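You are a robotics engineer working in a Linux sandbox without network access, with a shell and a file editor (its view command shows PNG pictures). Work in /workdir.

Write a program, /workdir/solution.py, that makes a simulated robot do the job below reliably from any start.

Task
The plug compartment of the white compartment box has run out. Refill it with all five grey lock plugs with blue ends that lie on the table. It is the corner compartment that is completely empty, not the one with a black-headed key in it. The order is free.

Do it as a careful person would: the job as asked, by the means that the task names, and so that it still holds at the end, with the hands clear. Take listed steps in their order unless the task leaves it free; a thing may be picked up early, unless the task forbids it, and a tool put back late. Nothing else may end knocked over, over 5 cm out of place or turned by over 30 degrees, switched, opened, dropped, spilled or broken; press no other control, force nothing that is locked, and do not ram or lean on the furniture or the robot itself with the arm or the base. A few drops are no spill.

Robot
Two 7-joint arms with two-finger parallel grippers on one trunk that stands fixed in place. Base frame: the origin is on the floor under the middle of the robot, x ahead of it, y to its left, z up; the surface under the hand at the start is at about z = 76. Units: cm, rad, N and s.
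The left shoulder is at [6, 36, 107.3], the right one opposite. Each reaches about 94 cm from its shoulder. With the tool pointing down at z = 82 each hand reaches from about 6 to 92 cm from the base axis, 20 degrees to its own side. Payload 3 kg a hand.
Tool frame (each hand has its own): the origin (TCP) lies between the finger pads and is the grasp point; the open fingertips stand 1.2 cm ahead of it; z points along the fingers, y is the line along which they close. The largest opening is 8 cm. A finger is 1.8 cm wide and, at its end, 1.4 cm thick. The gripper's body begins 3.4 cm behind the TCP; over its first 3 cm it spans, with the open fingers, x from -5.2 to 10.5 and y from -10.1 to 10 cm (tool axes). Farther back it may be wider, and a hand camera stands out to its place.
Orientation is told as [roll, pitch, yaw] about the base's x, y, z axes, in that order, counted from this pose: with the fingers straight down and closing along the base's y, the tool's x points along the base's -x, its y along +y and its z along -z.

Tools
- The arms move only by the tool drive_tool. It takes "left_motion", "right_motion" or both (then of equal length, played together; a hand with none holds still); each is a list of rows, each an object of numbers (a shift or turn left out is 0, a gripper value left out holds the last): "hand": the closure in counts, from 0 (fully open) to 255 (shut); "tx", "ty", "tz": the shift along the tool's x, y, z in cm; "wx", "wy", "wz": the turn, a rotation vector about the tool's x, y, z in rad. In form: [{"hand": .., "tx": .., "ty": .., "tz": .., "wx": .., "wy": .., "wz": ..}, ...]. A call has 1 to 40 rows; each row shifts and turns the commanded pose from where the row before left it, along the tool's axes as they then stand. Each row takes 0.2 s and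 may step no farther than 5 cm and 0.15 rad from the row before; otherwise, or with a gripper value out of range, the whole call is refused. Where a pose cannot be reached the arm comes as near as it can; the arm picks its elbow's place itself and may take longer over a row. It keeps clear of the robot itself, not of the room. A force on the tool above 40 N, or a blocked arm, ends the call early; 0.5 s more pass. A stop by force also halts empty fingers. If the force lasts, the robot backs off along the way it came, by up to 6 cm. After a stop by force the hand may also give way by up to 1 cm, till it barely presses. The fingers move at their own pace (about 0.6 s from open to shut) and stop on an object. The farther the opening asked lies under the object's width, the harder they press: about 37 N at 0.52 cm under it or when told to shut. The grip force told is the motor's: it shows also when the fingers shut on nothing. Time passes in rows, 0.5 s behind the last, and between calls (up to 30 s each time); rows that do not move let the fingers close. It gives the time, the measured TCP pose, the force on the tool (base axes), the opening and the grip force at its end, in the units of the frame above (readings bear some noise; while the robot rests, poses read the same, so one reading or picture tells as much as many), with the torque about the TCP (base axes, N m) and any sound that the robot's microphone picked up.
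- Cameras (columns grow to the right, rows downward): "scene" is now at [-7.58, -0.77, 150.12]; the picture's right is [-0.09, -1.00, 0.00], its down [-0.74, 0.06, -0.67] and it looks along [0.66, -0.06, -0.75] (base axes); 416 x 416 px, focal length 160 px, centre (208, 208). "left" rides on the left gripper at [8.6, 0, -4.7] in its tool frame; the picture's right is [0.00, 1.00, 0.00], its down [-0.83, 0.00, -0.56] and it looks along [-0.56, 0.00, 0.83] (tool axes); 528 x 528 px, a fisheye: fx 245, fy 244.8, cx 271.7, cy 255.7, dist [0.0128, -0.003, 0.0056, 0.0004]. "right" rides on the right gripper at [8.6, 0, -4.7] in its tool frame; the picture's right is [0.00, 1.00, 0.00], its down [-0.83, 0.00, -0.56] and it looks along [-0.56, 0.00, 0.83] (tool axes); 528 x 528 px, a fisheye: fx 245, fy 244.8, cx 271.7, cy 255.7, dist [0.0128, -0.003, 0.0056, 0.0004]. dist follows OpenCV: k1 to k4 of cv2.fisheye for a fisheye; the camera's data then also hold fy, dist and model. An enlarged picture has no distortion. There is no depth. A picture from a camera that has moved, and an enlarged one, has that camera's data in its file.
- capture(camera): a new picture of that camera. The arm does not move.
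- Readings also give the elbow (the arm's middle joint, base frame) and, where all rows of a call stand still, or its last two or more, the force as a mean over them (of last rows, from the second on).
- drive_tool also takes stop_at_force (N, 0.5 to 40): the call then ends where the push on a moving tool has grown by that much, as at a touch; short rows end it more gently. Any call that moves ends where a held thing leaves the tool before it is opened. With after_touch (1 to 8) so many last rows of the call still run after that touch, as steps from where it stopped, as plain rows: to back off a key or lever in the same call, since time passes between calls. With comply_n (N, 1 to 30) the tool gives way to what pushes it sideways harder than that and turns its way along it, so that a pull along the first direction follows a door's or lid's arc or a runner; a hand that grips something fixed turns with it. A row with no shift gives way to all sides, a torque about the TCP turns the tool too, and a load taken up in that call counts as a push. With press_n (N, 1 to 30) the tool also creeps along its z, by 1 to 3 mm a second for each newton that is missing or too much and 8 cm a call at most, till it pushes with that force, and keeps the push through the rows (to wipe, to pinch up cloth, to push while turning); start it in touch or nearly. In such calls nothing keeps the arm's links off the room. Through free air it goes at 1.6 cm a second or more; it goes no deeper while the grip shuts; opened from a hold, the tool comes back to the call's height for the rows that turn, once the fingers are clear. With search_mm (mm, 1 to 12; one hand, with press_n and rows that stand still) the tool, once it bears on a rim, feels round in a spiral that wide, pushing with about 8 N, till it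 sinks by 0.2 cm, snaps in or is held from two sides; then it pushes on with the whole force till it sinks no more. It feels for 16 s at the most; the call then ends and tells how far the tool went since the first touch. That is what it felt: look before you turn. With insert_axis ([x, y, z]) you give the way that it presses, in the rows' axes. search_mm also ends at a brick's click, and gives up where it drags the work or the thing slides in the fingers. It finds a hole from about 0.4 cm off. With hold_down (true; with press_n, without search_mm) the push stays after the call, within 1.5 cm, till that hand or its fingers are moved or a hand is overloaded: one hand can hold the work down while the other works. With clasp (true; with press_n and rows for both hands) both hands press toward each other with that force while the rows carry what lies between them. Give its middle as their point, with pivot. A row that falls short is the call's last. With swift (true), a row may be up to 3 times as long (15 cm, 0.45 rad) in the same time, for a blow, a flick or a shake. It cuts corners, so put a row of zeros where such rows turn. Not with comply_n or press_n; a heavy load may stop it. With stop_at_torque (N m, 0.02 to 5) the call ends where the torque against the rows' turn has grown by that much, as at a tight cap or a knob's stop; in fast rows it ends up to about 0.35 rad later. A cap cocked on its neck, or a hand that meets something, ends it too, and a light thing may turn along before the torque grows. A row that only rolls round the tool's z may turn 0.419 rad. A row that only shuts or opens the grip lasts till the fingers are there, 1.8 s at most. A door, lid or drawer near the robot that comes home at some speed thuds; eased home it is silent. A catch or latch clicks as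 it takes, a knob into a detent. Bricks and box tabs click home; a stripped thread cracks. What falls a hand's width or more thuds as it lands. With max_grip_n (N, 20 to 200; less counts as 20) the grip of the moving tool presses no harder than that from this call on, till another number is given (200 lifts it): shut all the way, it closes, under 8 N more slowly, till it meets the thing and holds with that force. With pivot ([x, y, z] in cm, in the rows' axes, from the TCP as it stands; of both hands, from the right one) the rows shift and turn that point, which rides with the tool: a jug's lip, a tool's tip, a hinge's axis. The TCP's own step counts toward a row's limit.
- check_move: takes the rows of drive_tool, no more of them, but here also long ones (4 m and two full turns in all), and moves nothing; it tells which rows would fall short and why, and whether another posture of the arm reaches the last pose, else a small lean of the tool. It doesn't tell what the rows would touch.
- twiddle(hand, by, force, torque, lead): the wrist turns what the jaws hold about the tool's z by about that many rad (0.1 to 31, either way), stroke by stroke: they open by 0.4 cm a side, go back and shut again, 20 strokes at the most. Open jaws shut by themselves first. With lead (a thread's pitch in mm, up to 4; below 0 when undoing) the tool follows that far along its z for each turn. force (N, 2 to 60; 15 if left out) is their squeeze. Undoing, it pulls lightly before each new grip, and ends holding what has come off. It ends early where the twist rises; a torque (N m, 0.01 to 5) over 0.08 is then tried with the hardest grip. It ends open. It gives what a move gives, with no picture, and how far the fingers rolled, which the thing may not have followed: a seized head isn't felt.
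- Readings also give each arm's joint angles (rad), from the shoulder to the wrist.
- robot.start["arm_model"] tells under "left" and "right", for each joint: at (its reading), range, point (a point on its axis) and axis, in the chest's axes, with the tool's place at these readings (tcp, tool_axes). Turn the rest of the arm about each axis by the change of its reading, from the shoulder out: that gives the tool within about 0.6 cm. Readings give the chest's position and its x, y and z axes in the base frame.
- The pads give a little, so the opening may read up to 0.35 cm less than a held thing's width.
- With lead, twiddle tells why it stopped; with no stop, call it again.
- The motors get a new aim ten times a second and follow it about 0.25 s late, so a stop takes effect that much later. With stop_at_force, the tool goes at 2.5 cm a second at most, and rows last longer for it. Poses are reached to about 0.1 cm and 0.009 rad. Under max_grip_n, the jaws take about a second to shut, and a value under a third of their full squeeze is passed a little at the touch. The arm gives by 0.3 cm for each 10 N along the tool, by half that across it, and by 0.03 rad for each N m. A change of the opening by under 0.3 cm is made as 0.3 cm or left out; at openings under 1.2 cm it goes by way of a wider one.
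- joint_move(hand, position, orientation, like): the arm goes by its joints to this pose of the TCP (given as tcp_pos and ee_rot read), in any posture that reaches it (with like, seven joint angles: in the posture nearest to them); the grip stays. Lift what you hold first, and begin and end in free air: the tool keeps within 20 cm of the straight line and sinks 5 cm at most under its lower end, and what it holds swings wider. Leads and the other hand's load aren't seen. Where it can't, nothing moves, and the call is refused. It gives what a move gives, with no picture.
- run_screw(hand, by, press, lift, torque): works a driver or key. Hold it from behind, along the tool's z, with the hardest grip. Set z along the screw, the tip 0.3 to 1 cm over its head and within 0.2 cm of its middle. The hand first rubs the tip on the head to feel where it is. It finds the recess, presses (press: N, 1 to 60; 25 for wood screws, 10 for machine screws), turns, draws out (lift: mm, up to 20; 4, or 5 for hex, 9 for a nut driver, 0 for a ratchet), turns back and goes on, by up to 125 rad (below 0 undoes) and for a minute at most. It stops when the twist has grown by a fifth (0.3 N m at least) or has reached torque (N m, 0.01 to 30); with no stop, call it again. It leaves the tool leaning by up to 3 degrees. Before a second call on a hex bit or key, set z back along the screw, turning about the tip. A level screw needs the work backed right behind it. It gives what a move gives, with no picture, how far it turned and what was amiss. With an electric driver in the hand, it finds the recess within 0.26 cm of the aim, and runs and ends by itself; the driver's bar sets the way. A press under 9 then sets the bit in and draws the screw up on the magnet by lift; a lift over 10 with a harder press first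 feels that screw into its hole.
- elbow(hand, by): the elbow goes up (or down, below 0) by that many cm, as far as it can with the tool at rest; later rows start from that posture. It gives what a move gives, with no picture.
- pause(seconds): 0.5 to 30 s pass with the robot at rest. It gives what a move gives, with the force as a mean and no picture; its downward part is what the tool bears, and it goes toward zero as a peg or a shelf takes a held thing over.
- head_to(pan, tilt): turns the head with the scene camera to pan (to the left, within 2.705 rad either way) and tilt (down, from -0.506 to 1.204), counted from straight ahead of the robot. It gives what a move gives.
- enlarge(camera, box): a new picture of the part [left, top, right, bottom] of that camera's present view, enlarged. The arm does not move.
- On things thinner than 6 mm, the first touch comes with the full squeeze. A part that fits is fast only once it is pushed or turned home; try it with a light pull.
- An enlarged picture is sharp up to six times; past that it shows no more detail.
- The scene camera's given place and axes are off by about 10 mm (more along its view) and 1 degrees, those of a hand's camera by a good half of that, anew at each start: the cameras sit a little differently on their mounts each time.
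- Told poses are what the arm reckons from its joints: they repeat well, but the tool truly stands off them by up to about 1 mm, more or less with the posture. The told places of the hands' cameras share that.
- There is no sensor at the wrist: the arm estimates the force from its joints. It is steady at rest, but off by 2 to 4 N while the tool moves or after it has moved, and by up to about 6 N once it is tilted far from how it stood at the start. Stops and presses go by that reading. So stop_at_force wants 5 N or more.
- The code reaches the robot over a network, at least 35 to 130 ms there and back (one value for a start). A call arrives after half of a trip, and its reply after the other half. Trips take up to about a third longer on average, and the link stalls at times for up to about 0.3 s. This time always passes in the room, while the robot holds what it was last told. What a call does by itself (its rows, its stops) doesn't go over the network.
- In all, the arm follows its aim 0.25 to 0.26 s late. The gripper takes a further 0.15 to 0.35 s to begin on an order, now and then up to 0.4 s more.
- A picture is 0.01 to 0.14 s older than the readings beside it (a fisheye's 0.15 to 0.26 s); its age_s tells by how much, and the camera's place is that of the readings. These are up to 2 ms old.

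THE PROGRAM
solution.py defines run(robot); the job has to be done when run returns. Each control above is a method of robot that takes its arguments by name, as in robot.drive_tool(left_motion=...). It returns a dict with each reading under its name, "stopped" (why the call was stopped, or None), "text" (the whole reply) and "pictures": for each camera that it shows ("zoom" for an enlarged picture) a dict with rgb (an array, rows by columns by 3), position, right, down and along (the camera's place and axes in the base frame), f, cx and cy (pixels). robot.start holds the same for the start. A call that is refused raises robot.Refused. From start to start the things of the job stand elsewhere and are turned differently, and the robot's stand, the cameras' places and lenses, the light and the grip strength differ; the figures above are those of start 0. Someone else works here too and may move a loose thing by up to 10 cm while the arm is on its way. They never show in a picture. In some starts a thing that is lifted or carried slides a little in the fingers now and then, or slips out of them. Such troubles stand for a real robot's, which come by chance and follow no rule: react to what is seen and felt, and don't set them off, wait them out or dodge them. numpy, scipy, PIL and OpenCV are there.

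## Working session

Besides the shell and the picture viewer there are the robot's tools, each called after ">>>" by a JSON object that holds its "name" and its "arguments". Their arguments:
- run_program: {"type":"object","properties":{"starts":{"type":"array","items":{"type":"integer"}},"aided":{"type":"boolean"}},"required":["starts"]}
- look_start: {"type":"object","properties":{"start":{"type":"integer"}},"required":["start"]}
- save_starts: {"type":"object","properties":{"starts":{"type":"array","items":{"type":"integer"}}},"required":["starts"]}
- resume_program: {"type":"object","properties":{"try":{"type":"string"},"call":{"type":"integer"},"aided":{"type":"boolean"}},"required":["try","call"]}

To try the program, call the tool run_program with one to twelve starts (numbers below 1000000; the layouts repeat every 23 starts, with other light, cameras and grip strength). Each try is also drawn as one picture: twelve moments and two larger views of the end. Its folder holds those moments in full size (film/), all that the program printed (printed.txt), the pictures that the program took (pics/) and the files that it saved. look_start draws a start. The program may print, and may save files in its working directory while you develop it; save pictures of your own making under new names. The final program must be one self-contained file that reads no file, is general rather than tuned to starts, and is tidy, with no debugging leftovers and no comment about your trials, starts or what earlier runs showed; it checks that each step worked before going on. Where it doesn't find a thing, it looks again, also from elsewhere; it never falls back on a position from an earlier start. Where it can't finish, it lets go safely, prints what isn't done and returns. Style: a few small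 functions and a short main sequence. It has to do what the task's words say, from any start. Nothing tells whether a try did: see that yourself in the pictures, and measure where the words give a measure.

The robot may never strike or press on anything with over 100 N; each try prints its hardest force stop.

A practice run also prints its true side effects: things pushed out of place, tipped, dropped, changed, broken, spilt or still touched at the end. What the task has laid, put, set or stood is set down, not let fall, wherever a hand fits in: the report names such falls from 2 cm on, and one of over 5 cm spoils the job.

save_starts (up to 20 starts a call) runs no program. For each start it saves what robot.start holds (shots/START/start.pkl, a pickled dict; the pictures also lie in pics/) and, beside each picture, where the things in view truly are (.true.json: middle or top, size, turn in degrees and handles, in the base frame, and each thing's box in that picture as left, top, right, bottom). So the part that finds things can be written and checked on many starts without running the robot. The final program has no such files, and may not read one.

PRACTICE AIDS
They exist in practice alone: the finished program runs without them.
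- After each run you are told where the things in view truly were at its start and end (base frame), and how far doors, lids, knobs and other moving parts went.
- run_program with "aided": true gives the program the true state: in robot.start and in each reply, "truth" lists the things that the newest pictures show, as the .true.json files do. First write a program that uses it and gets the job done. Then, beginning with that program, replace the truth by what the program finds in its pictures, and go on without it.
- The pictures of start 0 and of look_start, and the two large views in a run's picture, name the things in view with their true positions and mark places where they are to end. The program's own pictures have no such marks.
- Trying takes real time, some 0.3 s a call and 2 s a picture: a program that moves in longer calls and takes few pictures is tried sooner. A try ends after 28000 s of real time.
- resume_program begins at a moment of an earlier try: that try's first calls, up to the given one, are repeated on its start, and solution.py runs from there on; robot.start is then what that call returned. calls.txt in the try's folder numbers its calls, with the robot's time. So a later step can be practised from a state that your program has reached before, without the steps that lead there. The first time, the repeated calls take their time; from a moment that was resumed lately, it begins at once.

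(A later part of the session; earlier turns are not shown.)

```bash
cd /workdir/dev; ls -la; cat build.sh; cat p1_head.py; cat p2_vision.py
```

```text
total 144
drwxr-xr-x 2 agent agent  4096 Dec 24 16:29 .
drwxr-xr-x 7 agent agent  4096 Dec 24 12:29 ..
-rw-r--r-- 1 agent agent  3705 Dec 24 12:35 base.py
-rwxr-xr-x 1 agent agent   250 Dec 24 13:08 build.sh
-rw-r--r-- 1 agent agent  1005 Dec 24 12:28 e1.py
-rw-r--r-- 1 agent agent  1412 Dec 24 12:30 e2.py
-rw-r--r-- 1 agent agent  1329 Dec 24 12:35 e3.py
-rw-r--r-- 1 agent agent   652 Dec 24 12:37 e4.py
-rw-r--r-- 1 agent agent  3949 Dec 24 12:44 e5.py
-rw-r--r-- 1 agent agent   324 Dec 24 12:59 m1.py
-rw-r--r-- 1 agent agent   535 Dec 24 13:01 m2.py
-rw-r--r-- 1 agent agent  1213 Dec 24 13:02 m3.py
-rw-r--r-- 1 agent agent  1000 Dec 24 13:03 m4.py
-rw-r--r-- 1 agent agent   483 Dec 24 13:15 m5.py
-rw-r--r-- 1 agent agent  1911 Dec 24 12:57 offline.py
-rw-r--r-- 1 agent agent  2802 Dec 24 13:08 p1_head.py
-rw-r--r-- 1 agent agent 15258 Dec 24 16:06 p2_vision.py
-rw-r--r-- 1 agent agent  5241 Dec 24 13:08 p3_arm.py
-rw-r--r-- 1 agent agent  6963 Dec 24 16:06 p4_plan.py
-rw-r--r-- 1 agent agent  8475 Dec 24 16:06 p5_steps.py
-rw-r--r-- 1 agent agent  1478 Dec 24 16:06 t1.py
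-rw-r--r-- 1 agent agent  2505 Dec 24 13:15 t2.py
-rw-r--r-- 1 agent agent  2064 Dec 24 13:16 t3.py
-rw-r--r-- 1 agent agent   667 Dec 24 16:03 t4.py
-rw-r--r-- 1 agent agent  1142 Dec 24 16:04 t5.py
-rw-r--r-- 1 agent agent  1223 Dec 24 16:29 t6.py
-rw-r--r-- 1 agent agent  4157 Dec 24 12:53 vis.py
-rw-r--r-- 1 agent agent  3028 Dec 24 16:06 wrap.py
#!/bin/bash
cd /workdir/dev
if [ "$1" = dev ]; then cat p[0-9]_*.py wrap.py > ../solution.py; else cat p[0-9]_*.py | grep -v '\.dbg = ' > ../solution.py; fi
python3 -c "import ast;ast.parse(open('/workdir/solution.py').read())"; wc -l ../solution.py
"""Refill the empty corner compartment of the box with the five blue-ended lock plugs.

The left hand does the work and sees with its own camera. Lengths are in cm and angles in rad.
A pose is [x, y, z, yaw, lean about x, lean about y] of the TCP in the base frame, counted from
the fingers pointing straight down.
"""
import itertools
from collections import namedtuple

import cv2
import numpy as np
from scipy import ndimage
from scipy.optimize import least_squares, minimize
from scipy.spatial.transform import Rotation

PLUGS = 5
PLUG_LENGTH, PLUG_WIDTH = 3.3, 1.15
AXIS_HEIGHT = 0.67              # of a lying plug, over what it lies on
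HEAD_OFFSET = 1.45              # from a plug's middle to the middle of its blue end

CELL = np.array([8.97, 9.55])   # pitch of the box's 3 x 2 compartments, along and across
WALL, RIM, FLOOR = 0.35, 4.8, 0.3
CORNERS = np.array([[-1, -0.5], [-1, 0.5], [1, -0.5], [1, 0.5]])    # in pitches from its middle

TABLE_GUESS = 76.0
WORK_MIDDLE, WORK_HALF = np.array([68.0, 16.0]), 48.0   # the square in front of the left arm
SURVEY_HEIGHT, LOOK_HEIGHT = 24.0, 16.0                 # of the TCP over the table

SHOULDER = np.array([6.0, 36.0, 107.3])
WRIST_BEHIND, WRIST_ASIDE = 20.7, 8.8   # the wrist joint, from the TCP
MAX_STRETCH = 71.4                      # shoulder to wrist
YAW_RANGE = (-4.0, 0.9)
PARKED = np.array([38.0, -55.0, 108.0, 0.0, 0.0, 0.0])
FULL_OPENING, FINGERTIP = 8.0, 1.2
TOUCH_FORCE = 6.0
RELEASE_GAP = 0.7
MAX_DROP = 1.8
DOWN = np.diag([-1.0, 1.0, -1.0])
UP = np.array([0.0, 0.0, 1.0, 0.0, 0.0, 0.0])

# Stations of a survey: distance from the shoulder, bearing and yaw in degrees.
SURVEY = [(50, 15, 0), (50, -20, 0), (62, -45, 0), (78, -30, 0), (80, -10, 0), (80, 10, 0), (78, -8, -90),
          (78, 8, -180), (78, -12, -180), (80, -32, -180), (66, -42, -180), (58, -10, -180), (52, -38, -90)]
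WIDER_SURVEY = [(38, -60, -90), (36, -20, -90), (38, 20, -45), (45, 45, 30), (66, 30, 30), (80, 22, -30),
                (66, 8, -90), (82, 0, -135), (82, -20, -135), (82, -42, -90), (74, -55, -135), (56, -58, -180),
                (66, -28, -135), (45, -35, -180), (45, 5, -180), (66, 22, -135)]

# Ways to take a plug: the hand's turn from it in degrees, the opening, the width held, a penalty.
GRIPS = [(0, 2.7, PLUG_WIDTH, 0.0), (0, 2.0, PLUG_WIDTH, 0.3),
         (15, 2.7, PLUG_WIDTH, 0.25), (-15, 2.7, PLUG_WIDTH, 0.25),
         (30, 3.2, PLUG_WIDTH, 0.6), (-30, 3.2, PLUG_WIDTH, 0.6),
         (90, 4.7, PLUG_LENGTH, 0.6), (90, 4.0, PLUG_LENGTH, 0.9),
         (80, 4.7, PLUG_LENGTH, 0.9), (100, 4.7, PLUG_LENGTH, 0.9)]

Plug = namedtuple("Plug", "centre heading")
Grasp = namedtuple("Grasp", "pose opening width load")  # load: the plug's axis in the tool frame


class Trouble(Exception):
    """A step did not work out."""


# ------------------------------------------------------------------ pictures

def heading_vector(angle):
    return np.stack([np.cos(angle), np.sin(angle)], axis=-1)


def place(points, centre, angle):
    """Points of a plane frame at (centre, angle), in the base frame."""
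    c, s = np.cos(angle), np.sin(angle)
    return np.asarray(points) @ np.array([[c, s], [-s, c]]) + centre


def lattice(*axes):
    """All combinations of the given values, one a row."""
    return np.stack(np.meshgrid(*axes, indexing="ij"), axis=-1).reshape(-1, len(axes))


class Grid:
    """A square raster over the table."""

    def __init__(self, centre, half, step):
        ticks = np.arange(-half, half + step / 2, step)
        self.origin, self.step = np.asarray(centre[:2]) - half, step
        self.xy = lattice(ticks, ticks).reshape(len(ticks), len(ticks), 2) + centre[:2]

    def at(self, z):
        return np.dstack([self.xy, np.full(self.xy.shape[:2], z)])

    def read(self, image, xy, order=1):
        index = (np.reshape(xy, (-1, 2)) - self.origin) / self.step
        return ndimage.map_coordinates(image, index.T, order=order).reshape(np.shape(xy)[:-1])

    def blur(self, image, width):
        return cv2.GaussianBlur(np.float32(image), (0, 0), width / self.step)


class View:
    """A picture of the hand's fisheye camera, as log brightness and log ratio of blue to red."""

    def __init__(self, picture, opening):
        self.picture, self.opening = picture, opening
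        self.told_axes = np.column_stack([picture[key] for key in ("right", "down", "along")])
        self.logs = np.log(cv2.GaussianBlur(np.float32(picture["rgb"]), (0, 0), 0.7) + 8)
        self.correct(np.zeros(6), np.zeros(3))

    def correct(self, mount, wood):
        """Apply the camera's mounting error, and count colours from that of the table."""
        self.eye = self.picture["position"] + self.told_axes @ mount[:3]
        self.axes = self.told_axes @ Rotation.from_rotvec(mount[3:6]).as_matrix()
        red, green, blue = np.moveaxis(self.logs - np.float32(wood), 2, 0)
        self.layers = {"light": (red + green + blue) / 3, "cold": blue - red}

    def sample(self, layer, points):
        """A layer at an array of points; NaN where the picture ends or the gripper hides them."""
        x, y, z = np.moveaxis((points - self.eye) @ self.axes, -1, 0)
        radius = np.hypot(x, y) + 1e-9
        angle = np.arctan2(radius, z)
        lens = self.picture
        scale = angle * np.polyval(np.r_[lens["dist"][::-1], 1], angle ** 2) / radius
        u, v = lens["cx"] + lens["f"] * scale * x, lens["cy"] + lens["fy"] * scale * y
        values = cv2.remap(self.layers[layer], np.float32(u), np.float32(v), cv2.INTER_LINEAR,
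                           borderValue=np.nan)
        by_finger = (abs(x) > (self.opening / 2 - 1.1) / 10.5 * z) & (abs(x) < (self.opening / 2 + 3.6) / 7 * z)
        values[(angle > 1.02) | (y > 0.62 * z) | (by_finger & (y > 0.26 * z))] = np.nan
        return values

    def detail(self, grid, z, fine, coarse):
        """Band-passed brightness on the level z."""
        light = self.sample("light", grid.at(z))
        seen = np.isfinite(light)
        low = [grid.blur(np.nan_to_num(light), width) / (grid.blur(seen, width) + 1e-6)
               for width in (fine, coarse)]
        return np.where(seen, low[0] - low[1], np.nan)


def consensus(images, share=0.5, least=1):
    """The quantile of several images over those that show a pixel; 0 where too few do."""
    ordered = np.sort(images, axis=0)
    count = np.isfinite(ordered).sum(axis=0)
    rank = np.maximum(count - 1, 0) * share
    low, high = (np.take_along_axis(ordered, f(rank).astype(int)[None], 0)[0] for f in (np.floor, np.ceil))
    return np.where(count >= least, low + (high - low) * (rank % 1), 0).astype(np.float32)


def coldness(views, grid, z, share, least=1):
    """How much bluer than the table the views show the level z."""
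    return consensus([view.sample("cold", grid.at(z)) for view in views], share, least)


def roughness(views, grid, z):
    """How much sharp detail all the views show on the level z."""
    return consensus([grid.blur(abs(view.detail(grid, z, 0.05, 0.3)), 0.15) for view in views], 0)


def clutter(views, grid, z):
    """Where on the level z no view sees the table's colour, from 0 to 1."""
    return np.clip((grid.blur(coldness(views, grid, z, 0), 0.1) - 0.07) / 0.1, 0, 1)


def carve(views, grid, table):
    """How high things stand at the most: a column ends where the views look through it at the table."""
    heights = np.zeros(grid.xy.shape[:2], np.float32)
    solid = np.ones(heights.shape, bool)
    for height in np.arange(0.5, 13, 0.7):
        hides_table = grid.blur(coldness(views, grid, table + height, 0.2, 3), 0.25) > 0.15
        solid = hides_table & ndimage.binary_dilation(solid, iterations=2)
        heights[solid] = height + 0.35
    return heights


# ------------------------------------------------------------------ camera mount

def match_table(views, table):
    """Pairs of rays, in two views' own axes, that show the same patch of the table."""
    grid, half, slack = Grid(WORK_MIDDLE, WORK_HALF, 0.15), 16, 14
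    points, reach, patterns, pairs = grid.at(table), half + slack, [], []
    for view in views:
        detail = view.detail(grid, table, 0.15, 0.75)
        near = np.linalg.norm(grid.xy - view.eye[:2], axis=2) < 1.2 * (view.eye[2] - table)
        usable = ndimage.minimum_filter(np.isfinite(detail) & near, 2 * reach + 1, mode="constant")
        patterns.append((np.float32(np.tanh(12 * np.nan_to_num(detail))), usable))
    for i, j in itertools.combinations(range(len(views)), 2):
        for a, b in np.argwhere((patterns[i][1] & patterns[j][1])[::16, ::16]) * 16:
            patch = patterns[i][0][a - half:a + half + 1, b - half:b + half + 1]
            window = patterns[j][0][a - reach:a + reach + 1, b - reach:b + reach + 1]
            fit = cv2.matchTemplate(window, patch, cv2.TM_CCOEFF_NORMED)
            r, c = np.unravel_index(fit.argmax(), fit.shape)
            if fit[r, c] > 0.55 and 0 < min(r, c) and max(r, c) < 2 * slack:
                sides = np.array([[fit[r - 1, c], fit[r, c - 1]], [fit[r + 1, c], fit[r, c + 1]]])
                shift = np.array([r, c]) - slack + (sides[0] - sides[1]) / (2 * sides.sum(0) - 4 * fit[r, c] - 1e-9)
                other = points[a, b] + np.r_[shift * grid.step, 0]
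                pairs.append((i, j, (points[a, b] - views[i].eye) @ views[i].axes,
                              (other - views[j].eye) @ views[j].axes))
    return pairs


def fit_mount(views, pairs, table):
    """The camera's shift and turn on its mount that make the paired rays meet on the table,
    and the points where they then do."""
    first, second, first_rays, second_rays = map(np.array, zip(*pairs))
    eyes, axes = np.array([v.picture["position"] for v in views]), np.array([v.told_axes for v in views])

    def hits(mount, index, rays):
        eye = eyes[index] + axes[index] @ mount[:3]
        ray = np.einsum("nij,nj->ni", axes[index], Rotation.from_rotvec(mount[3:]).apply(rays))
        return (eye + ray * ((table - eye[:, 2]) / ray[:, 2])[:, None])[:, :2]

    def gaps(mount):
        return (hits(mount, first, first_rays) - hits(mount, second, second_rays)).ravel()

    mount = np.zeros(6)
    for scale in (0.4, 0.15, 0.06):
        mount = least_squares(gaps, mount, loss="cauchy", f_scale=scale, x_scale=[1] * 3 + [0.03] * 3).x
    met = np.linalg.norm(gaps(mount).reshape(-1, 2), axis=1) < 0.15
    return mount, hits(mount, first, first_rays)[met]


# ------------------------------------------------------------------ plugs

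def blue_spots(view, table):
    """Where on the table's level a view shows blue spots no larger than a few plug ends."""
    grid = Grid(view.eye, 1.6 * (view.eye[2] - table), 0.12)
    cold = np.nan_to_num(view.sample("cold", grid.at(table + AXIS_HEIGHT)))
    labels, count = ndimage.label(cold > 0.7)
    ids = np.arange(1, count + 1)
    area = ndimage.sum(cold > 0.7, labels, ids) * grid.step ** 2
    ids = ids[(area > 0.12) & (area < 6) & (ndimage.maximum(cold, labels, ids) > 0.85)]
    middles = np.reshape(ndimage.center_of_mass(cold - 0.6, labels, ids), (-1, 2))
    return np.column_stack([grid.origin + middles * grid.step, np.full(len(ids), table + AXIS_HEIGHT)])


def find_heads(views, table):
    """The plugs' blue ends: points on or a little over the table where blue rays meet."""
    spots = [(i, view.eye, spot) for i, view in enumerate(views) for spot in blue_spots(view, table)]
    if not spots:
        return []
    source, eyes, rays = map(np.array, zip(*spots))
    rays = (rays - eyes) / (rays - eyes)[:, 2:]
    levels = table + np.arange(0.2, 7.0, 0.1)
    tracks = eyes + (levels[:, None, None] - eyes[:, 2:]) * rays
    apart = np.linalg.norm(tracks[:, :, None] - tracks[:, None], axis=3)
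    votes = np.clip(1 - (apart / 0.7) ** 2, 0, 1) * (source[:, None] != source)
    heads = []
    while votes.max() > 0.4:
        level, ray = np.unravel_index(votes.sum(axis=2).argmax(), votes.shape[:2])
        members = np.r_[ray, np.flatnonzero(votes[level, ray])]
        head = tracks[level, members].mean(axis=0)
        shown = [view.sample("cold", head[None, None])[0, 0] for view in views
                 if np.linalg.norm(view.eye[:2] - head[:2]) < view.eye[2] - head[2]]
        is_new = all(np.linalg.norm(head[:2] - other[:2]) > 1.1 for other in heads)
        if is_new and len(set(source[members])) >= 0.3 * np.isfinite(shown).sum():
            heads.append(head)
        votes[:, members] = votes[:, :, members] = 0
    return heads


def plug_scorer(views, near):
    """A function of (x, y, heading) that tells how well a blue end and a grey body show there."""
    grid, z = Grid(near, 4.5, 0.05), near[2]
    blue = grid.blur(np.clip((coldness(views, grid, z + 0.35, 0.75) - 0.55) / 0.4, 0, 1), 0.12)
    body = grid.blur(np.clip(coldness(views, grid, z, 0) / 0.35, -0.3, 1)
                     + np.clip(roughness(views, grid, z) / 0.1, 0, 1), 0.1)
    along = np.linspace(-1.1, 1.1, 12)
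    parts = [lattice([HEAD_OFFSET], np.linspace(-0.55, 0.55, 7)), lattice(along, [-0.4, -0.15, 0.15, 0.4]),
             lattice(along, [-0.95, 0.95])]

    def scores(pose):
        end, inside, beside = (place(part, pose[:2], pose[2]) for part in parts)
        return grid.read(blue, end).mean(), grid.read(body, inside).mean() - grid.read(body, beside).mean()

    return scores


def fit_plug(views, head, table):
    """The plug that ends in this blue head, or None if no grey body adjoins it."""
    z = table + AXIS_HEIGHT if head[2] < table + 1.6 else head[2] - 0.3
    scores = plug_scorer(views, np.r_[head[:2], z])
    start = max((np.r_[head[:2] - HEAD_OFFSET * heading_vector(angle), angle]
                 for angle in np.radians(np.arange(0, 360, 6))), key=lambda pose: sum(scores(pose)))
    pose = minimize(lambda pose: -sum(scores(pose)), start, method="Nelder-Mead",
                    options={"initial_simplex": np.vstack([start, start + 0.15 * np.eye(3)])}).x
    fit_plug.dbg = scores(pose)
    return Plug(np.r_[pose[:2], z], pose[2]) if min(scores(pose)) > 0.15 else None


def plug_is_there(view, plug):
    """Whether a single view still shows the plug's body where it was found."""
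    plug_is_there.dbg = plug_scorer([view], plug.centre)(np.r_[plug.centre[:2], plug.heading])
    return plug_scorer([view], plug.centre)(np.r_[plug.centre[:2], plug.heading])[1] > 0.3


# ------------------------------------------------------------------ the box

class Box:
    """The compartment box: its middle, the heading of its long side and the table's height."""

    def __init__(self, centre, angle, table):
        self.centre, self.angle, self.table = centre, angle, table

    def local(self, xy):
        return place(xy - self.centre, 0, -self.angle)

    def middle(self, cell):
        return place(cell * CELL, self.centre, self.angle)

    def within(self, xy, cell, margin=0.0):
        return np.all(abs(self.local(xy) - cell * CELL) < CELL / 2 - margin, axis=-1)

    def covers(self, xy, margin):
        return np.all(abs(self.local(xy)) < CELL * [1.5, 1] + margin, axis=-1)

    def on_wall(self, xy, margin):
        off_line = abs((self.local(xy) + CELL * [0, 0.5] + CELL * 10) % CELL - CELL / 2)
        return self.covers(xy, WALL / 2 + margin) & (off_line.min(axis=-1) < WALL / 2 + margin)


LONG_WALLS = CELL * lattice(np.linspace(-1.5, 1.5, 91), [-1, 0, 1])
CROSS_WALLS = CELL * lattice([-1.5, -0.5, 0.5, 1.5], np.linspace(-1, 1, 61))
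RIM_LINES = np.vstack([LONG_WALLS, CROSS_WALLS])


def rim_ridges(views, grid, table):
    """Thin bright lines that the views agree on, at the height of the box's rim."""
    return consensus([np.clip(view.detail(grid, table + RIM, 0.12, 0.5) / 0.15, -1, 1) for view in views], 0.3)


def find_box(views, table, centre, half):
    """The box within a square round centre, by its rim's pattern; None if that isn't there."""
    grid = Grid(centre, half, 0.15)
    ridges = rim_ridges(views, grid, table)
    coarse, guesses = grid.blur(np.maximum(ridges, 0), 0.2)[::2, ::2], []
    for angle in np.radians(np.arange(0, 180, 2)):
        pattern = np.zeros((121, 121), np.float32)
        pattern[tuple(np.round(place(RIM_LINES, 0, angle) / (2 * grid.step) + 60).astype(int).T)] = 1
        fit = cv2.filter2D(coarse, -1, pattern - cv2.blur(pattern, (7, 7)), borderType=cv2.BORDER_CONSTANT)
        guesses.append((fit.max() / pattern.sum(), *grid.xy[::2, ::2].reshape(-1, 2)[fit.argmax()], angle))
    start = np.array(max(guesses)[1:])
    best = minimize(lambda pose: -grid.read(ridges, place(RIM_LINES, pose[:2], pose[2])).mean(), start,
                    method="Nelder-Mead",
                    options={"initial_simplex": np.vstack([start, start + np.diag([0.2, 0.2, 0.015])])})
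    find_box.dbg = -best.fun
    return Box(best.x[:2], best.x[2], table) if -best.fun > 0.2 else None


def fullness(views, box, cell):
    """How much detail shows on the part of a compartment's floor that the views look onto."""
    grid, floor, details = Grid(box.middle(cell), 6.5, 0.1), box.table + FLOOR, []
    for view in views:
        through = grid.xy + (view.eye[:2] - grid.xy) * (RIM - FLOOR) / (view.eye[2] - floor)
        clear = box.within(grid.xy, cell, 0.8) & box.within(through, cell, 0.8)
        details.append(np.where(clear, abs(view.detail(grid, floor, 0.08, 0.4)), np.nan))
    shown = np.isfinite(details).any(axis=0)
    return consensus(details)[shown].mean() if shown.sum() * grid.step ** 2 > 25 else np.nan


def box_is_there(view, box):
    """Whether a single view still shows the long walls and the cross walls where they were found."""
    grid = Grid(box.centre, 20, 0.15)
    ridges, scores = rim_ridges([view], grid, box.table), []
    for walls, sideways in ((LONG_WALLS, [0, 1]), (CROSS_WALLS, [1, 0])):
        shifted = walls + np.outer(np.linspace(-0.4, 0.4, 9), sideways)[:, None]
        shown = grid.read(ridges, place(shifted, box.centre, box.angle))
        scores.append(max(shown.sum(axis=1) / (np.count_nonzero(shown, axis=1) + 10)))
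    box_is_there.dbg = min(scores)
    return min(scores) > 0.19
```

```bash
cd /workdir/dev; cat p3_arm.py; cat p4_plan.py
```

```text
# ------------------------------------------------------------------ the arm

def frames(poses):
    """The tool's axes, as columns, at one pose or at several."""
    turns = np.asarray(poses)[..., [4, 5, 3]]
    return (Rotation.from_rotvec(turns * [1, 1, 0]) * Rotation.from_rotvec(turns * [0, 0, 1])).as_matrix() @ DOWN


def carried(points, poses):
    """Points of the tool frame, in the base frame at each of the poses."""
    return poses[..., None, :3] + points @ frames(poses).swapaxes(-1, -2)


def make_poses(xy, z, yaw, pitch, roll):
    """Poses that pitch about the fingers' closing line and roll across it."""
    lean = pitch[:, None] * heading_vector(yaw + np.pi / 2) + roll[:, None] * heading_vector(yaw)
    return np.column_stack([xy, np.full(len(yaw), z), yaw, lean])


def reachable(poses):
    axis = frames(poses)[..., 2]
    arm = poses[..., :3] - WRIST_BEHIND * axis - SHOULDER
    along, aside = np.sum(arm * axis, axis=-1), np.linalg.norm(np.cross(arm, axis), axis=-1)
    in_range = (poses[..., 3] > YAW_RANGE[0]) & (poses[..., 3] < YAW_RANGE[1])
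    return in_range & (np.hypot(along, aside - WRIST_ASIDE) < MAX_STRETCH)


def viewpoint(distance, bearing, z, yaw):
    """The pose at this distance and bearing from the shoulder, leaning out where it is far."""
    distance = min(distance, 82)
    lean = np.radians(2 * max(distance - 74, 0))
    return np.r_[SHOULDER[:2] + distance * heading_vector(bearing), z, yaw,
                 lean * heading_vector(bearing - np.pi / 2)]


class Arm:
    """One arm with its gripper and its camera."""

    def __init__(self, robot, side):
        self.robot, self.side, self.reply = robot, side, robot.start
        self.mount, self.wood = np.zeros(6), np.zeros(3)

    @property
    def opening(self):
        return self.reply[self.side + "_gripper_width"]

    @property
    def holding(self):
        return self.opening > 0.6 and self.reply[self.side + "_finger_force"] > 10

    @property
    def pose(self):
        turn = Rotation.from_euler("xyz", self.reply[self.side + "_ee_rot"])
        x, y, z = turn.apply([0, 0, 1])
        lean = np.array([-y, x, 0]) / np.sinc(np.arccos(min(z, 1)) / np.pi)
        yaw = (Rotation.from_rotvec(-lean) * turn).as_rotvec()[2]
        least = np.mean(YAW_RANGE) - np.pi
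        return np.r_[self.reply[self.side + "_tcp_pos"], (yaw - least) % (2 * np.pi) + least, lean[:2]]

    def drive(self, rows, **options):
        for first in range(0, len(rows), 40):
            self.reply = self.robot.drive_tool(**{self.side + "_motion": rows[first:first + 40]}, **options)
            if self.reply["stopped"]:
                break

    def follow(self, poses, step, **options):
        path = [self.pose]
        for goal in poses:
            gap = goal - path[-1]
            count = max(np.linalg.norm(gap[:3]) / step, (abs(gap[3]) + np.linalg.norm(gap[4:])) / 0.12)
            path.extend(np.linspace(path[-1], goal, int(count) + 2)[1:])
        axes = frames(path)
        shifts = np.einsum("nij,ni->nj", axes[:-1], np.diff(path, axis=0)[:, :3])
        turns = Rotation.from_matrix(axes[:-1].swapaxes(1, 2) @ axes[1:]).as_rotvec()
        rows = [dict(zip(("tx", "ty", "tz", "wx", "wy", "wz"), row)) for row in np.hstack([shifts, turns]).tolist()]
        self.drive(rows + [{}, {}], **options)

    def move(self, *poses, step=3.5):
        """Go through the poses in free air."""
        self.follow(poses, step)
        error = self.pose - poses[-1]
        if self.reply["stopped"] or np.linalg.norm(error[:3]) > 1 or np.linalg.norm(error[3:]) > 0.1:
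            raise Trouble(f"the hand did not arrive: {self.reply['stopped'] or 'out of reach'}")

    def rise(self, z):
        if self.pose[2] < z - 0.5:
            self.follow([self.pose + (z - self.pose[2]) * UP], 1.5)

    def lower(self, pose):
        """Go down gently to the pose or to a touch; gives the height that is left."""
        for _ in range(3):
            before = self.pose[2]
            self.follow([pose], 0.35, stop_at_force=TOUCH_FORCE)
            if not self.reply["stopped"] or self.pose[2] - pose[2] < 0.4 or before - self.pose[2] < 0.3:
                break
        return self.pose[2] - pose[2]

    def grip(self, opening):
        self.drive([{"hand": round(255 * (1 - min(opening / FULL_OPENING, 1)))}, {}, {}])

    def look(self):
        view = View(self.robot.capture(camera=self.side)["pictures"][self.side], self.opening)
        view.correct(self.mount, self.wood)
        return view

    def look_from(self, poses):
        views = []
        self.rise(poses[0][2])
        for pose in poses:
            self.follow([pose], 3.5)
            views.append(self.look())
        return views

    def sweep(self, stations, table):
        return self.look_from([viewpoint(distance, np.radians(bearing), table + SURVEY_HEIGHT, np.radians(yaw))
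                               for distance, bearing, yaw in stations])

    def look_at(self, xy, z):
        """Views of a spot from three sides."""
        x, y = xy[:2] - SHOULDER[:2]
        yaws = np.linspace(0, -np.pi, 3)[::1 if self.pose[3] > -np.pi / 2 else -1]
        return self.look_from([viewpoint(np.hypot(x, y), np.arctan2(y, x), z, yaw) for yaw in yaws])


# ------------------------------------------------------------------ planning

HAND_BODY = np.vstack([lattice([-2, 0, 2], np.linspace(-10.2, 10.2, 25), [-3.4]),
                       lattice([-5.2, -4.3, -3.4], [-1.55, -0.5, 0.5, 1.55], [-4.6, -8.2]),
                       lattice([7.3, 8.3, 9.3], [-1.25, 0, 1.25], [-4.9]), lattice([11], [-1.25, 0, 1.25], [-6.4])])


def hand_points(opening):
    """Points on the underside of the fingers, the gripper's body and the camera, in the tool frame."""
    sections = [(0.9, 1.4, FINGERTIP), (0.9, 1.4, -0.6), (1.0, 2.0, -1.45), (1.05, 2.6, -2.3)]
    finger = np.vstack([lattice([-half, 0, half], opening / 2 + np.array([0, 0.5, 1]) * thick, [z])
                        for half, thick, z in sections])
    return np.vstack([finger, finger * [1, -1, 1], HAND_BODY])


def fingertip_sweep(width, opening):
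    """Points that the fingertips pass between the open and the holding position."""
    tip = lattice(np.linspace(-0.9, 0.9, 5), np.linspace(width / 2 + 0.3, opening / 2 + 1.4, 5), [FINGERTIP])
    return np.vstack([tip, tip * [1, -1, 1]])


def least_height(points, poses, heights):
    """The lowest TCP height at each pose at which the tool's points clear the given heights."""
    batches = (carried(points, batch) for batch in np.array_split(poses, len(poses) // 1000 + 1))
    return poses[:, 2] + np.concatenate([(heights(batch[..., :2]) - batch[..., 2]).max(axis=1) for batch in batches])


def crowding(points, poses, grid, occupied):
    """How much the tool's points come down on things, at each pose."""
    values = grid.read(grid.blur(occupied, 0.25), carried(points, poses)[..., :2])
    return values.max(axis=1) + values.mean(axis=1)


def likeness(poses, failed):
    """How many of the poses that have failed each pose resembles."""
    return sum(np.linalg.norm((poses - other) * [1, 1, 0, 4, 0, 0], axis=1) < 1.2 for other in failed)


def plan_grasp(bench, plug, views):
    """The grasp within reach that keeps the hand clearest of the things round the plug."""
    grid, ground = Grid(plug.centre, 6, 0.1), plug.centre[2] - AXIS_HEIGHT
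    along, across = np.moveaxis(place(grid.xy - plug.centre[:2], 0, -plug.heading), 2, 0)
    others = clutter(views, grid, ground + 0.45) * (np.hypot(np.maximum(abs(along) - 1.2, 0), across) > 0.9)
    options = []
    for turn, opening, width, penalty in GRIPS:
        half_turns, pitch, roll, shift = lattice(np.arange(-3, 4), np.radians(np.arange(-45, 46, 3)),
                                                 np.radians([-8, 0, 8]), np.linspace(-0.7, 0.7, 5)).T
        yaw = plug.heading + np.radians(turn) + np.pi * half_turns
        aside = shift * (0.5 if width == PLUG_LENGTH else 1)
        poses = make_poses(plug.centre[:2] + aside[:, None] * heading_vector(yaw), 0, yaw, pitch, roll)
        points = hand_points(opening)
        deepest = least_height(points, poses, lambda xy: ground + 0.15)
        raised = np.maximum(least_height(points, poses, bench.heights) - deepest, 0)
        poses[:, 2] = deepest + np.minimum(raised, 0.3)
        pads_too_high = carried(points[points[:, 2] == FINGERTIP], poses)[..., 2].min(axis=1) > ground + 0.5
        cost = (penalty + abs(pitch) + 4 * abs(roll) + 0.4 * abs(shift) + 0.02 * abs(yaw + 2.5) + 0.5 * raised
                + 6 * np.maximum(raised - 0.3, 0) + 2.5 * crowding(fingertip_sweep(width, opening), poses, grid, others)
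                + likeness(poses, bench.failed))
        cost[~reachable(poses) | pads_too_high | (raised > 1.5)] = np.inf
        options.append((cost.min(), poses[cost.argmin()], opening, width))
    cost, pose, opening, width = min(options, key=lambda option: option[0])
    plan_grasp.dbg = [option[0] for option in options]
    if cost == np.inf:
        raise Trouble("the hand cannot get at this plug")
    axis = np.r_[heading_vector(pose[3] + (np.pi / 2 if width == PLUG_LENGTH else 0)), 0]
    load = (plug.centre - pose[:3] + np.outer(np.linspace(-0.5, 0.5, 7), PLUG_LENGTH * axis)) @ frames(pose)
    return Grasp(pose, opening, width, load - [0, load[:, 1].mean(), 0])


def plan_release(bench, grasp, margin):
    """The pose that lays the plug lowest on a free part of the compartment, margin away from its walls."""
    box, middle, floor = bench.box, bench.box.middle(bench.cell), bench.table + FLOOR
    offsets = np.linspace(-2.5, 2.5, 11)
    options = lattice(offsets, offsets, box.angle % (np.pi / 2) + np.radians(np.arange(-315, 46, 15)),
                      np.radians(np.arange(-32, 33, 4)), np.radians([-6, 0, 6]))
    poses = make_poses(place(options[:, :2], middle, box.angle), floor + 4, *options[:, 2:].T)
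    poses = poses[reachable(poses) & box.within(carried(grasp.load, poses)[..., :2], bench.cell, margin).all(axis=1)]
    opening = grasp.width + RELEASE_GAP
    poses[:, 2] = np.maximum(least_height(hand_points(opening), poses, lambda xy: np.maximum(bench.heights(xy), floor)),
                             least_height(grasp.load, poses, lambda xy: floor + AXIS_HEIGHT - 0.1))
    drop = carried(grasp.load, poses)[..., 2].mean(axis=1) - floor - AXIS_HEIGHT
    usable = reachable(poses) & (drop < MAX_DROP)
    if not usable.any():
        raise Trouble("the plug cannot be set down in this grip")
    poses, grid = poses[usable], Grid(middle, 8, 0.1)
    occupied = clutter(bench.cell_views, grid, floor + AXIS_HEIGHT) * box.within(grid.xy, bench.cell, 0.8)
    outline = np.vstack([grasp.load + [x, y, 0] for x, y in lattice([-0.3, 0.3], [-0.4, 0.4])])
    cost = (drop[usable] + 0.5 * np.linalg.norm(poses[:, 4:], axis=1) + 0.03 * abs(poses[:, 3] - grasp.pose[3])
            + 1.2 * crowding(outline, poses, grid, occupied)
            + 0.6 * crowding(fingertip_sweep(grasp.width, opening), poses, grid, occupied)
            - 0.3 * np.linalg.norm(poses[:, :2] - middle, axis=1) + likeness(poses, bench.failed))
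    plan_release.dbg = cost.min(), drop[usable][cost.argmin()]
    return poses[cost.argmin()]


def plan_route(bench, grasp, start, goal):
    """A level arc from over start to over goal that passes over bare table where it can."""
    bends = (start[:2] + goal[:2]) / 2 + lattice(np.linspace(-30, 30, 13), np.linspace(-30, 30, 13))
    share = np.linspace(0, 1, 21)[:, None]
    routes = np.tile(start + share * (goal - start), (len(bends), 1, 1))
    routes[..., :2] = (1 - share) ** 2 * start[:2] + 2 * share * (1 - share) * bends[:, None] + share ** 2 * goal[:2]
    routes[..., 2] = bench.table + RIM + 2
    lengths = np.linalg.norm(np.diff(routes[..., :2], axis=1), axis=2)
    too_far = ~reachable(routes.reshape(-1, 6)).reshape(len(bends), -1)
    route = routes[np.sum(lengths * (1 + 6 * bench.is_busy(routes[:, 1:, :2]) + 50 * too_far[:, 1:]), axis=1).argmin()]
    points = np.vstack([hand_points(grasp.width), grasp.load + [0, 0, AXIS_HEIGHT]])
    route[:, 2] = 1 + least_height(points, route, lambda xy: np.maximum(bench.heights(xy), bench.table + RIM)).max()
    return route
```

```bash
cd /workdir/dev; cat p5_steps.py; cat wrap.py; cat t6.py; cat offline.py
```

```text
# ------------------------------------------------------------------ the job

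class Bench:
    """What is known of the table, the box and the things round them."""

    def __init__(self, arm):
        self.arm, self.grid, self.failed = arm, Grid(WORK_MIDDLE, WORK_HALF, 0.3), []
        self.table = self.box = self.cell = None

    def calibrate(self, views):
        """Find the table's colour, feel its height at a bare spot and fit the camera's mounting."""
        arm, pairs = self.arm, match_table(views, TABLE_GUESS)
        if len(pairs) < 30:
            raise Trouble("the table's surface is not made out")
        arm.wood = np.median([view.logs[60:300, 120:420] for view in views], axis=(0, 1, 2))
        mount, flat = fit_mount(views, pairs, TABLE_GUESS)
        for view in views:
            view.correct(mount, arm.wood)
        room = ndimage.distance_transform_edt(carve(views, self.grid, TABLE_GUESS) == 0) * self.grid.step
        off_centre = np.linalg.norm(flat - np.median(flat, axis=0), axis=1)
        near = np.linalg.norm(flat - SHOULDER[:2], axis=1) < 70
        self.bare = flat[np.argmax(near * np.minimum(self.grid.read(room, flat), 11) - 0.05 * off_centre)]
        touch = np.r_[self.bare, TABLE_GUESS + FINGERTIP, 0, 0, 0]
        arm.move(touch + LOOK_HEIGHT * UP, touch + 3 * UP)
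        left = arm.lower(touch - 2 * UP)
        self.table = arm.pose[2] - FINGERTIP
        arm.rise(self.table + LOOK_HEIGHT)
        if not 0.4 < left < 3.6:
            raise Trouble("the table is not felt")
        arm.mount = fit_mount(views, pairs, self.table)[0]
        for view in views:
            view.correct(arm.mount, arm.wood)

    def survey(self, wide):
        """Look over the table; gives the blue ends outside the compartment, the farthest first."""
        views = self.arm.sweep(SURVEY + WIDER_SURVEY * wide, self.table or TABLE_GUESS)
        if self.box is None:
            self.calibrate(views)
        self.locate_box(views, WORK_MIDDLE, WORK_HALF)
        self.map_things(carve(views, self.grid, self.table) * ~self.box.covers(self.grid.xy, 3))
        self.look_at_box()
        heads = [head for head in find_heads(views, self.table) if not self.box.within(head[:2], self.cell)]
        return sorted(heads, key=lambda head: -np.linalg.norm(head - SHOULDER))

    def map_things(self, things):
        self.things = things
        self.tall = ndimage.maximum_filter(np.where(things > 2.6, things, 0), 7)
        self.busy = ndimage.maximum_filter(things, 17)

    def locate_box(self, views, centre, half):
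        """Find the box; the first time, also which of its corner compartments is the empty one."""
        box = find_box(views, self.table, centre, half)
        if box is None:
            raise Trouble("the box is not found")
        if self.box is None:
            contents = np.nan_to_num([fullness(views, box, cell) for cell in CORNERS], nan=np.inf)
            self.dbg = contents
            if contents.min() > 0.04:
                raise Trouble("no corner compartment is seen to be empty")
            self.cell = CORNERS[contents.argmin()]
        elif np.cos(box.angle - self.box.angle) < 0:
            box.angle += np.pi
        self.box = box

    def look_at_box(self):
        """Look into the compartment, following the box if it has been moved."""
        for _ in range(3):
            middle = self.box.middle(self.cell)
            self.cell_views = self.arm.look_at(middle, self.table + LOOK_HEIGHT + 3)
            self.locate_box(self.cell_views, self.box.centre, 30)
            if np.linalg.norm(self.box.middle(self.cell) - middle) < 2:
                return
        raise Trouble("the box does not stay in its place")

    def heights(self, xy):
        """The height that the hand has to stay above."""
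        return self.table + np.where(self.box.on_wall(xy, 0.35), RIM + 0.2, self.grid.read(self.tall, xy, 0))

    def is_busy(self, xy):
        """Where a plug that slipped would fall among other things."""
        return (self.grid.read(self.busy, xy, 0) > 0) | (self.box.covers(xy, 1) & ~self.box.within(xy, self.cell))


def inspect(bench, spot):
    """The plug outside the compartment that lies nearest to the spot, and close views of it."""
    for _ in range(3):
        views = bench.arm.look_at(spot, bench.table + LOOK_HEIGHT)
        heads = [head for head in find_heads(views, bench.table)
                 if np.linalg.norm(head[:2] - spot[:2]) < 14 and not bench.box.within(head[:2], bench.cell)]
        plugs = [plug for plug in (fit_plug(views, head, bench.table) for head in heads) if plug]
        if not plugs:
            break
        plug = min(plugs, key=lambda plug: np.linalg.norm(plug.centre - spot))
        if np.linalg.norm(plug.centre - spot) < 4:
            return plug, views
        spot = plug.centre
    raise Trouble("no plug is seen where one was")


def pick(bench, plug, grasp):
    """Take the plug, after a last look that it still lies as it did."""
    arm, axis = bench.arm, frames(grasp.pose)[:, 2]
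    hover = grasp.pose + np.r_[7 * axis / axis[2], 0, 0, 0]
    arm.grip(grasp.opening)
    arm.move(hover + (arm.pose[2] - hover[2]) * UP, hover)
    if not plug_is_there(arm.look(), plug):
        raise Trouble("the plug has moved")
    arm.move(grasp.pose + 5 * UP)
    if arm.lower(grasp.pose) < 0.4:
        arm.grip(0)
        if arm.holding and abs(arm.opening - grasp.width) < 0.45:
            return
        arm.grip(grasp.opening)
    bench.failed.append(grasp.pose)
    raise Trouble("the plug was not gripped")


def carry(bench, grasp, goal):
    """Bring the plug to over the goal."""
    arm = bench.arm
    route = plan_route(bench, grasp, arm.pose, goal)
    arm.rise(route[0, 2])
    if arm.holding:
        arm.move(*route[1:], step=2.5)
    if not arm.holding:
        raise Trouble("the plug has slipped out")


def set_down(bench, pose):
    """Lower the plug and let go of it; False if the way down is blocked."""
    arm, above = bench.arm, bench.arm.pose
    left = arm.lower(pose)
    if not arm.holding:
        raise Trouble("the plug has slipped out")
    if left > 1.5:
        bench.failed.append(pose)
    else:
        arm.grip(arm.opening + RELEASE_GAP)
    arm.rise(above[2])
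    return left <= 1.5


def lay_in_compartment(bench, grasp):
    """Carry the plug to the compartment and set it down; where that fails, look at the box anew."""
    for attempt in range(4):
        pose = plan_release(bench, grasp, 0.6 + 0.4 * attempt)
        carry(bench, grasp, pose)
        if (attempt > 0 or box_is_there(bench.arm.look(), bench.box)) and set_down(bench, pose):
            return
        bench.look_at_box()
    raise Trouble("the way into the compartment is blocked")


def lay_aside(bench, grasp):
    """Set the plug down on the bare table, where it can be taken anew."""
    arm = bench.arm
    try:
        carry(bench, grasp, np.r_[bench.bare, 0, grasp.pose[3], 0, 0])
    finally:
        if arm.holding:
            arm.lower(arm.pose + (bench.table + FINGERTIP + 0.15 - arm.pose[2]) * UP)
            arm.grip(arm.opening + RELEASE_GAP)


def transfer(bench, spot):
    """Bring one plug into the compartment; whatever happens, end with the hand empty and raised."""
    arm = bench.arm
    try:
        plug, views = inspect(bench, spot)
        bench.map_things(bench.things * (np.linalg.norm(bench.grid.xy - plug.centre[:2], axis=2) > 2.5))
        grasp = plan_grasp(bench, plug, views)
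        pick(bench, plug, grasp)
        try:
            lay_in_compartment(bench, grasp)
        finally:
            if arm.holding:
                lay_aside(bench, grasp)
    finally:
        arm.rise(bench.table + LOOK_HEIGHT)
        arm.grip(FULL_OPENING)


def run(robot):
    Arm(robot, "right").follow([PARKED], 3.5)
    bench, laid, loose, idle = Bench(Arm(robot, "left")), 0, [], 0
    while idle < 3:
        idle += 1
        try:
            loose = bench.survey(idle > 1)
        except Trouble as trouble:
            print("Looking again:", trouble)
            continue
        if not loose and laid >= PLUGS:
            break
        for spot in loose:
            try:
                transfer(bench, spot)
                laid, idle = laid + 1, 0
                bench.look_at_box()
            except Trouble as trouble:
                print("Will try again:", trouble)
    print(f"{laid} of {PLUGS} plugs are laid in the compartment; {len(loose)} seen outside it.")


# ---- dev logging
import pickle, time, traceback
LOG = []
T0 = time.time()
def _t(arm): return '%.0f/%.0f' % (arm.reply['clock'], time.time() - T0)
class Cap(BaseException): pass
def _wrap(owner, name, after):
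    fn = owner[name] if isinstance(owner, dict) else getattr(owner, name)
    def w(*a, **k):
        try:
            r = fn(*a, **k)
        except Trouble as e:
            try: after(w, 'TROUBLE', *a)
            except Exception: pass
            raise
        try: after(w, r, *a)
        except Exception as e: print('dbgerr', name, e)
        return r
    if isinstance(owner, dict): owner[name] = w
    else: setattr(owner, name, w)
np.set_printoptions(suppress=True, linewidth=200, precision=2)
G = globals()
TAG = ['survey']
def _look(w, v, arm):
    if arm.reply['clock'] > 750 or time.time() - T0 > 2400: raise Cap
    LOG.append(dict(tag=TAG[0], pic=v.picture, rd={k: x for k, x in arm.reply.items() if k not in ('pictures', 'truth')}, truth=None))
_wrap(Arm, 'look', _look)
def _tagged(owner, name, tag):
    fn = owner[name] if isinstance(owner, dict) else getattr(owner, name)
    def w(*a, **k):
        old = TAG[0]; TAG[0] = tag
        try: return fn(*a, **k)
        finally: TAG[0] = old
    if isinstance(owner, dict): owner[name] = w
    else: setattr(owner, name, w)
_tagged(G, 'inspect', 'plug'); _tagged(Bench, 'look_at_box', 'box'); _tagged(G, 'lay_in_compartment', 'overbox'); _tagged(G, 'lay_aside', 'aside'); _tagged(G, 'pick', 'hover')
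def _survey(w, r, b, wide):
    print('S', _t(b.arm), b.arm.mount[:3], 'tab %.2f' % b.table, 'box%.2f' % G['find_box'].dbg, 'full', b.dbg * 10, 'cell', b.box.middle(b.cell), 'heads', *(np.round(h, 1) for h in r) if r != 'TROUBLE' else '')
_wrap(Bench, 'survey', _survey)
def _pick(w, r, b, plug, g):
    d = G['plug_is_there'].dbg
    print('P', _t(b.arm), plug.centre, '%.0f' % np.degrees(plug.heading), 'q', g.pose[2:], g.opening, 'c%.1f' % min(G['plan_grasp'].dbg),
          'hov%.1f/%.1f' % d, 'e%.2f' % np.linalg.norm((b.arm.pose - g.pose)[:3]), 'w', b.arm.opening, r or '')
_wrap(G, 'pick', _pick)
def _set(w, r, b, pose):
    print('  D', pose[:2] - b.box.middle(b.cell), pose[2:], 'c%.1f d%.1f' % G['plan_release'].dbg, 'rim%.2f' % G['box_is_there'].dbg, 'left%.2f' % LEFT[0], '' if r is True else r)
_wrap(G, 'set_down', _set)
LEFT = [0]
def _lower(w, r, arm, pose): LEFT[0] = r
_wrap(Arm, 'lower', _lower)
def _rim(w, r, *a):
    if not r: print('  rim low', G['box_is_there'].dbg)
_wrap(G, 'box_is_there', _rim)
def _follow(w, r, arm, poses, step):
    e = arm.pose - poses[-1]
    if step > 0.4 and (arm.reply['stopped'] or np.linalg.norm(e[:3]) > 0.4 or np.linalg.norm(e[3:]) > 0.04): print('  !follow', _t(arm), poses[-1], e, (arm.reply['stopped'] or '')[:150], arm.opening, arm.reply['left_joint angles'])
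_wrap(Arm, 'follow', _follow)
_run = run
def run(robot):
    try: _run(robot)
    except Cap: print('CAP')
    except Exception: traceback.print_exc(file=__import__('sys').stdout)
    pickle.dump(LOG, open('log.pkl', 'wb'))
from offline import *
import json,sys
def plugs(layout):
    T={}
    for f in glob.glob(f'../shots/{layout}/pics/*.true.json'):
        for t in json.load(open(f))['things']:
            if t['name']=='lock plug': T[tuple(np.round(t['centre']))]=t
    return list(T.values())
def survey_views(path):
    o=pickle.load(open(path,'rb'))[:13]
    Sv=[View(v['pic'],v['rd']['left_gripper_width']) for v in o]
    f=path+'.mount.npy'
    if not os.path.exists(f): np.save(f,fit_mount(Sv,match_table(Sv,76.0),76.0)[0])
    wood=np.median([v.logs[60:300,120:420] for v in Sv],axis=(0,1,2))
    for v in Sv: v.correct(np.load(f),wood)
    return Sv
if __name__=='__main__':
  for d in sys.argv[1:]:
    st=int(d.split('start')[1]); Sv=survey_views(d+'/log.pkl'); H=find_heads(Sv,76.0); print(st,len(H))
    for t in plugs(st%23):
        c=np.array(t['centre']); g=Grid(c,2.5,0.1)
        pk=[np.nanmax(np.r_[v.sample('cold',g.at(76.8)).ravel(),-1]) for v in Sv]
        n=sum(any(np.linalg.norm(s[:2]-c[:2])<2.3 for s in blue_spots(v,76.0)) for v in Sv)
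        if n<=4 or not any(np.linalg.norm(h[:2]-c[:2])<2.3 for h in H): print('  ',c[:2],n,any(np.linalg.norm(h[:2]-c[:2])<2.3 for h in H),np.array([p for p in pk if p>0.3]))
import sys,pickle,glob,time,os,warnings
import numpy as np, cv2
np.set_printoptions(suppress=True,linewidth=200,precision=2)
def module():
    ns={}
    src=''.join(open(f).read() for f in sorted(glob.glob('/workdir/dev/p[0-9]_*.py')))
    exec(compile(src,'parts','exec'),ns); return ns
S=module(); globals().update({k:v for k,v in S.items() if not k.startswith('__')})
def loadlog(path):
    o=pickle.load(open(path,'rb'))
    V=[View(v['pic'],v['rd']['left_gripper_width']) for v in o]
    for v,e in zip(V,o): v.tag=e.get('tag','survey'); v.truth=e['truth'] or []; v.rd=e['rd']
    Sv=[]
    for v in V:
        if v.tag!='survey': break
        Sv.append(v)
    f=path+'.mount.npy'
    if os.path.exists(f): m=np.load(f)
    else:
        t=time.time(); pairs=match_table(Sv,76.0); m,pts=fit_mount(Sv,pairs,76.0); np.save(f,m); print('cal',len(pairs),len(pts),m[:3],np.degrees(m[3:]),time.time()-t)
    wood=np.median(np.array([v.logs[60:300,120:420] for v in Sv]).reshape(-1,3),axis=0)
    for v in V: v.correct(m,wood)
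    return V,Sv
def truth_plugs(vs):
    T={}
    for v in vs:
        for t in v.truth:
            if t['name']=='lock plug': T[tuple(np.round(np.array(t['centre'])/0.6))]=t
    return list(T.values())
def groups(V,tag):
    P=[v for v in V if v.tag==tag]; return [P[k:k+3] for k in range(0,len(P),3)]
def report(vs,heads,T,near=None):
    out=[]
    for h in heads:
        if near is not None and np.linalg.norm(h[:2]-near[:2])>9: continue
        p=fit_plug(vs,h,76.0); sc=np.array(fit_plug.dbg)
        if p is None: out.append(f'REJ{h}{sc}'); continue
        t=min(T,key=lambda t:np.linalg.norm(t['centre']-p.centre)); e=p.centre-t['centre']
        if np.linalg.norm(e)>1.5: out.append(f'FALSE{h}{sc}'); continue
        da=(np.degrees(p.heading)-t['yaw']+90)%180-90
        out.append('(%.2f %.2f z%.1f a%.0f s%.1f/%.1f)'%(e[0],e[1],h[2]-76,da,*sc))
    return ' '.join(out)
```

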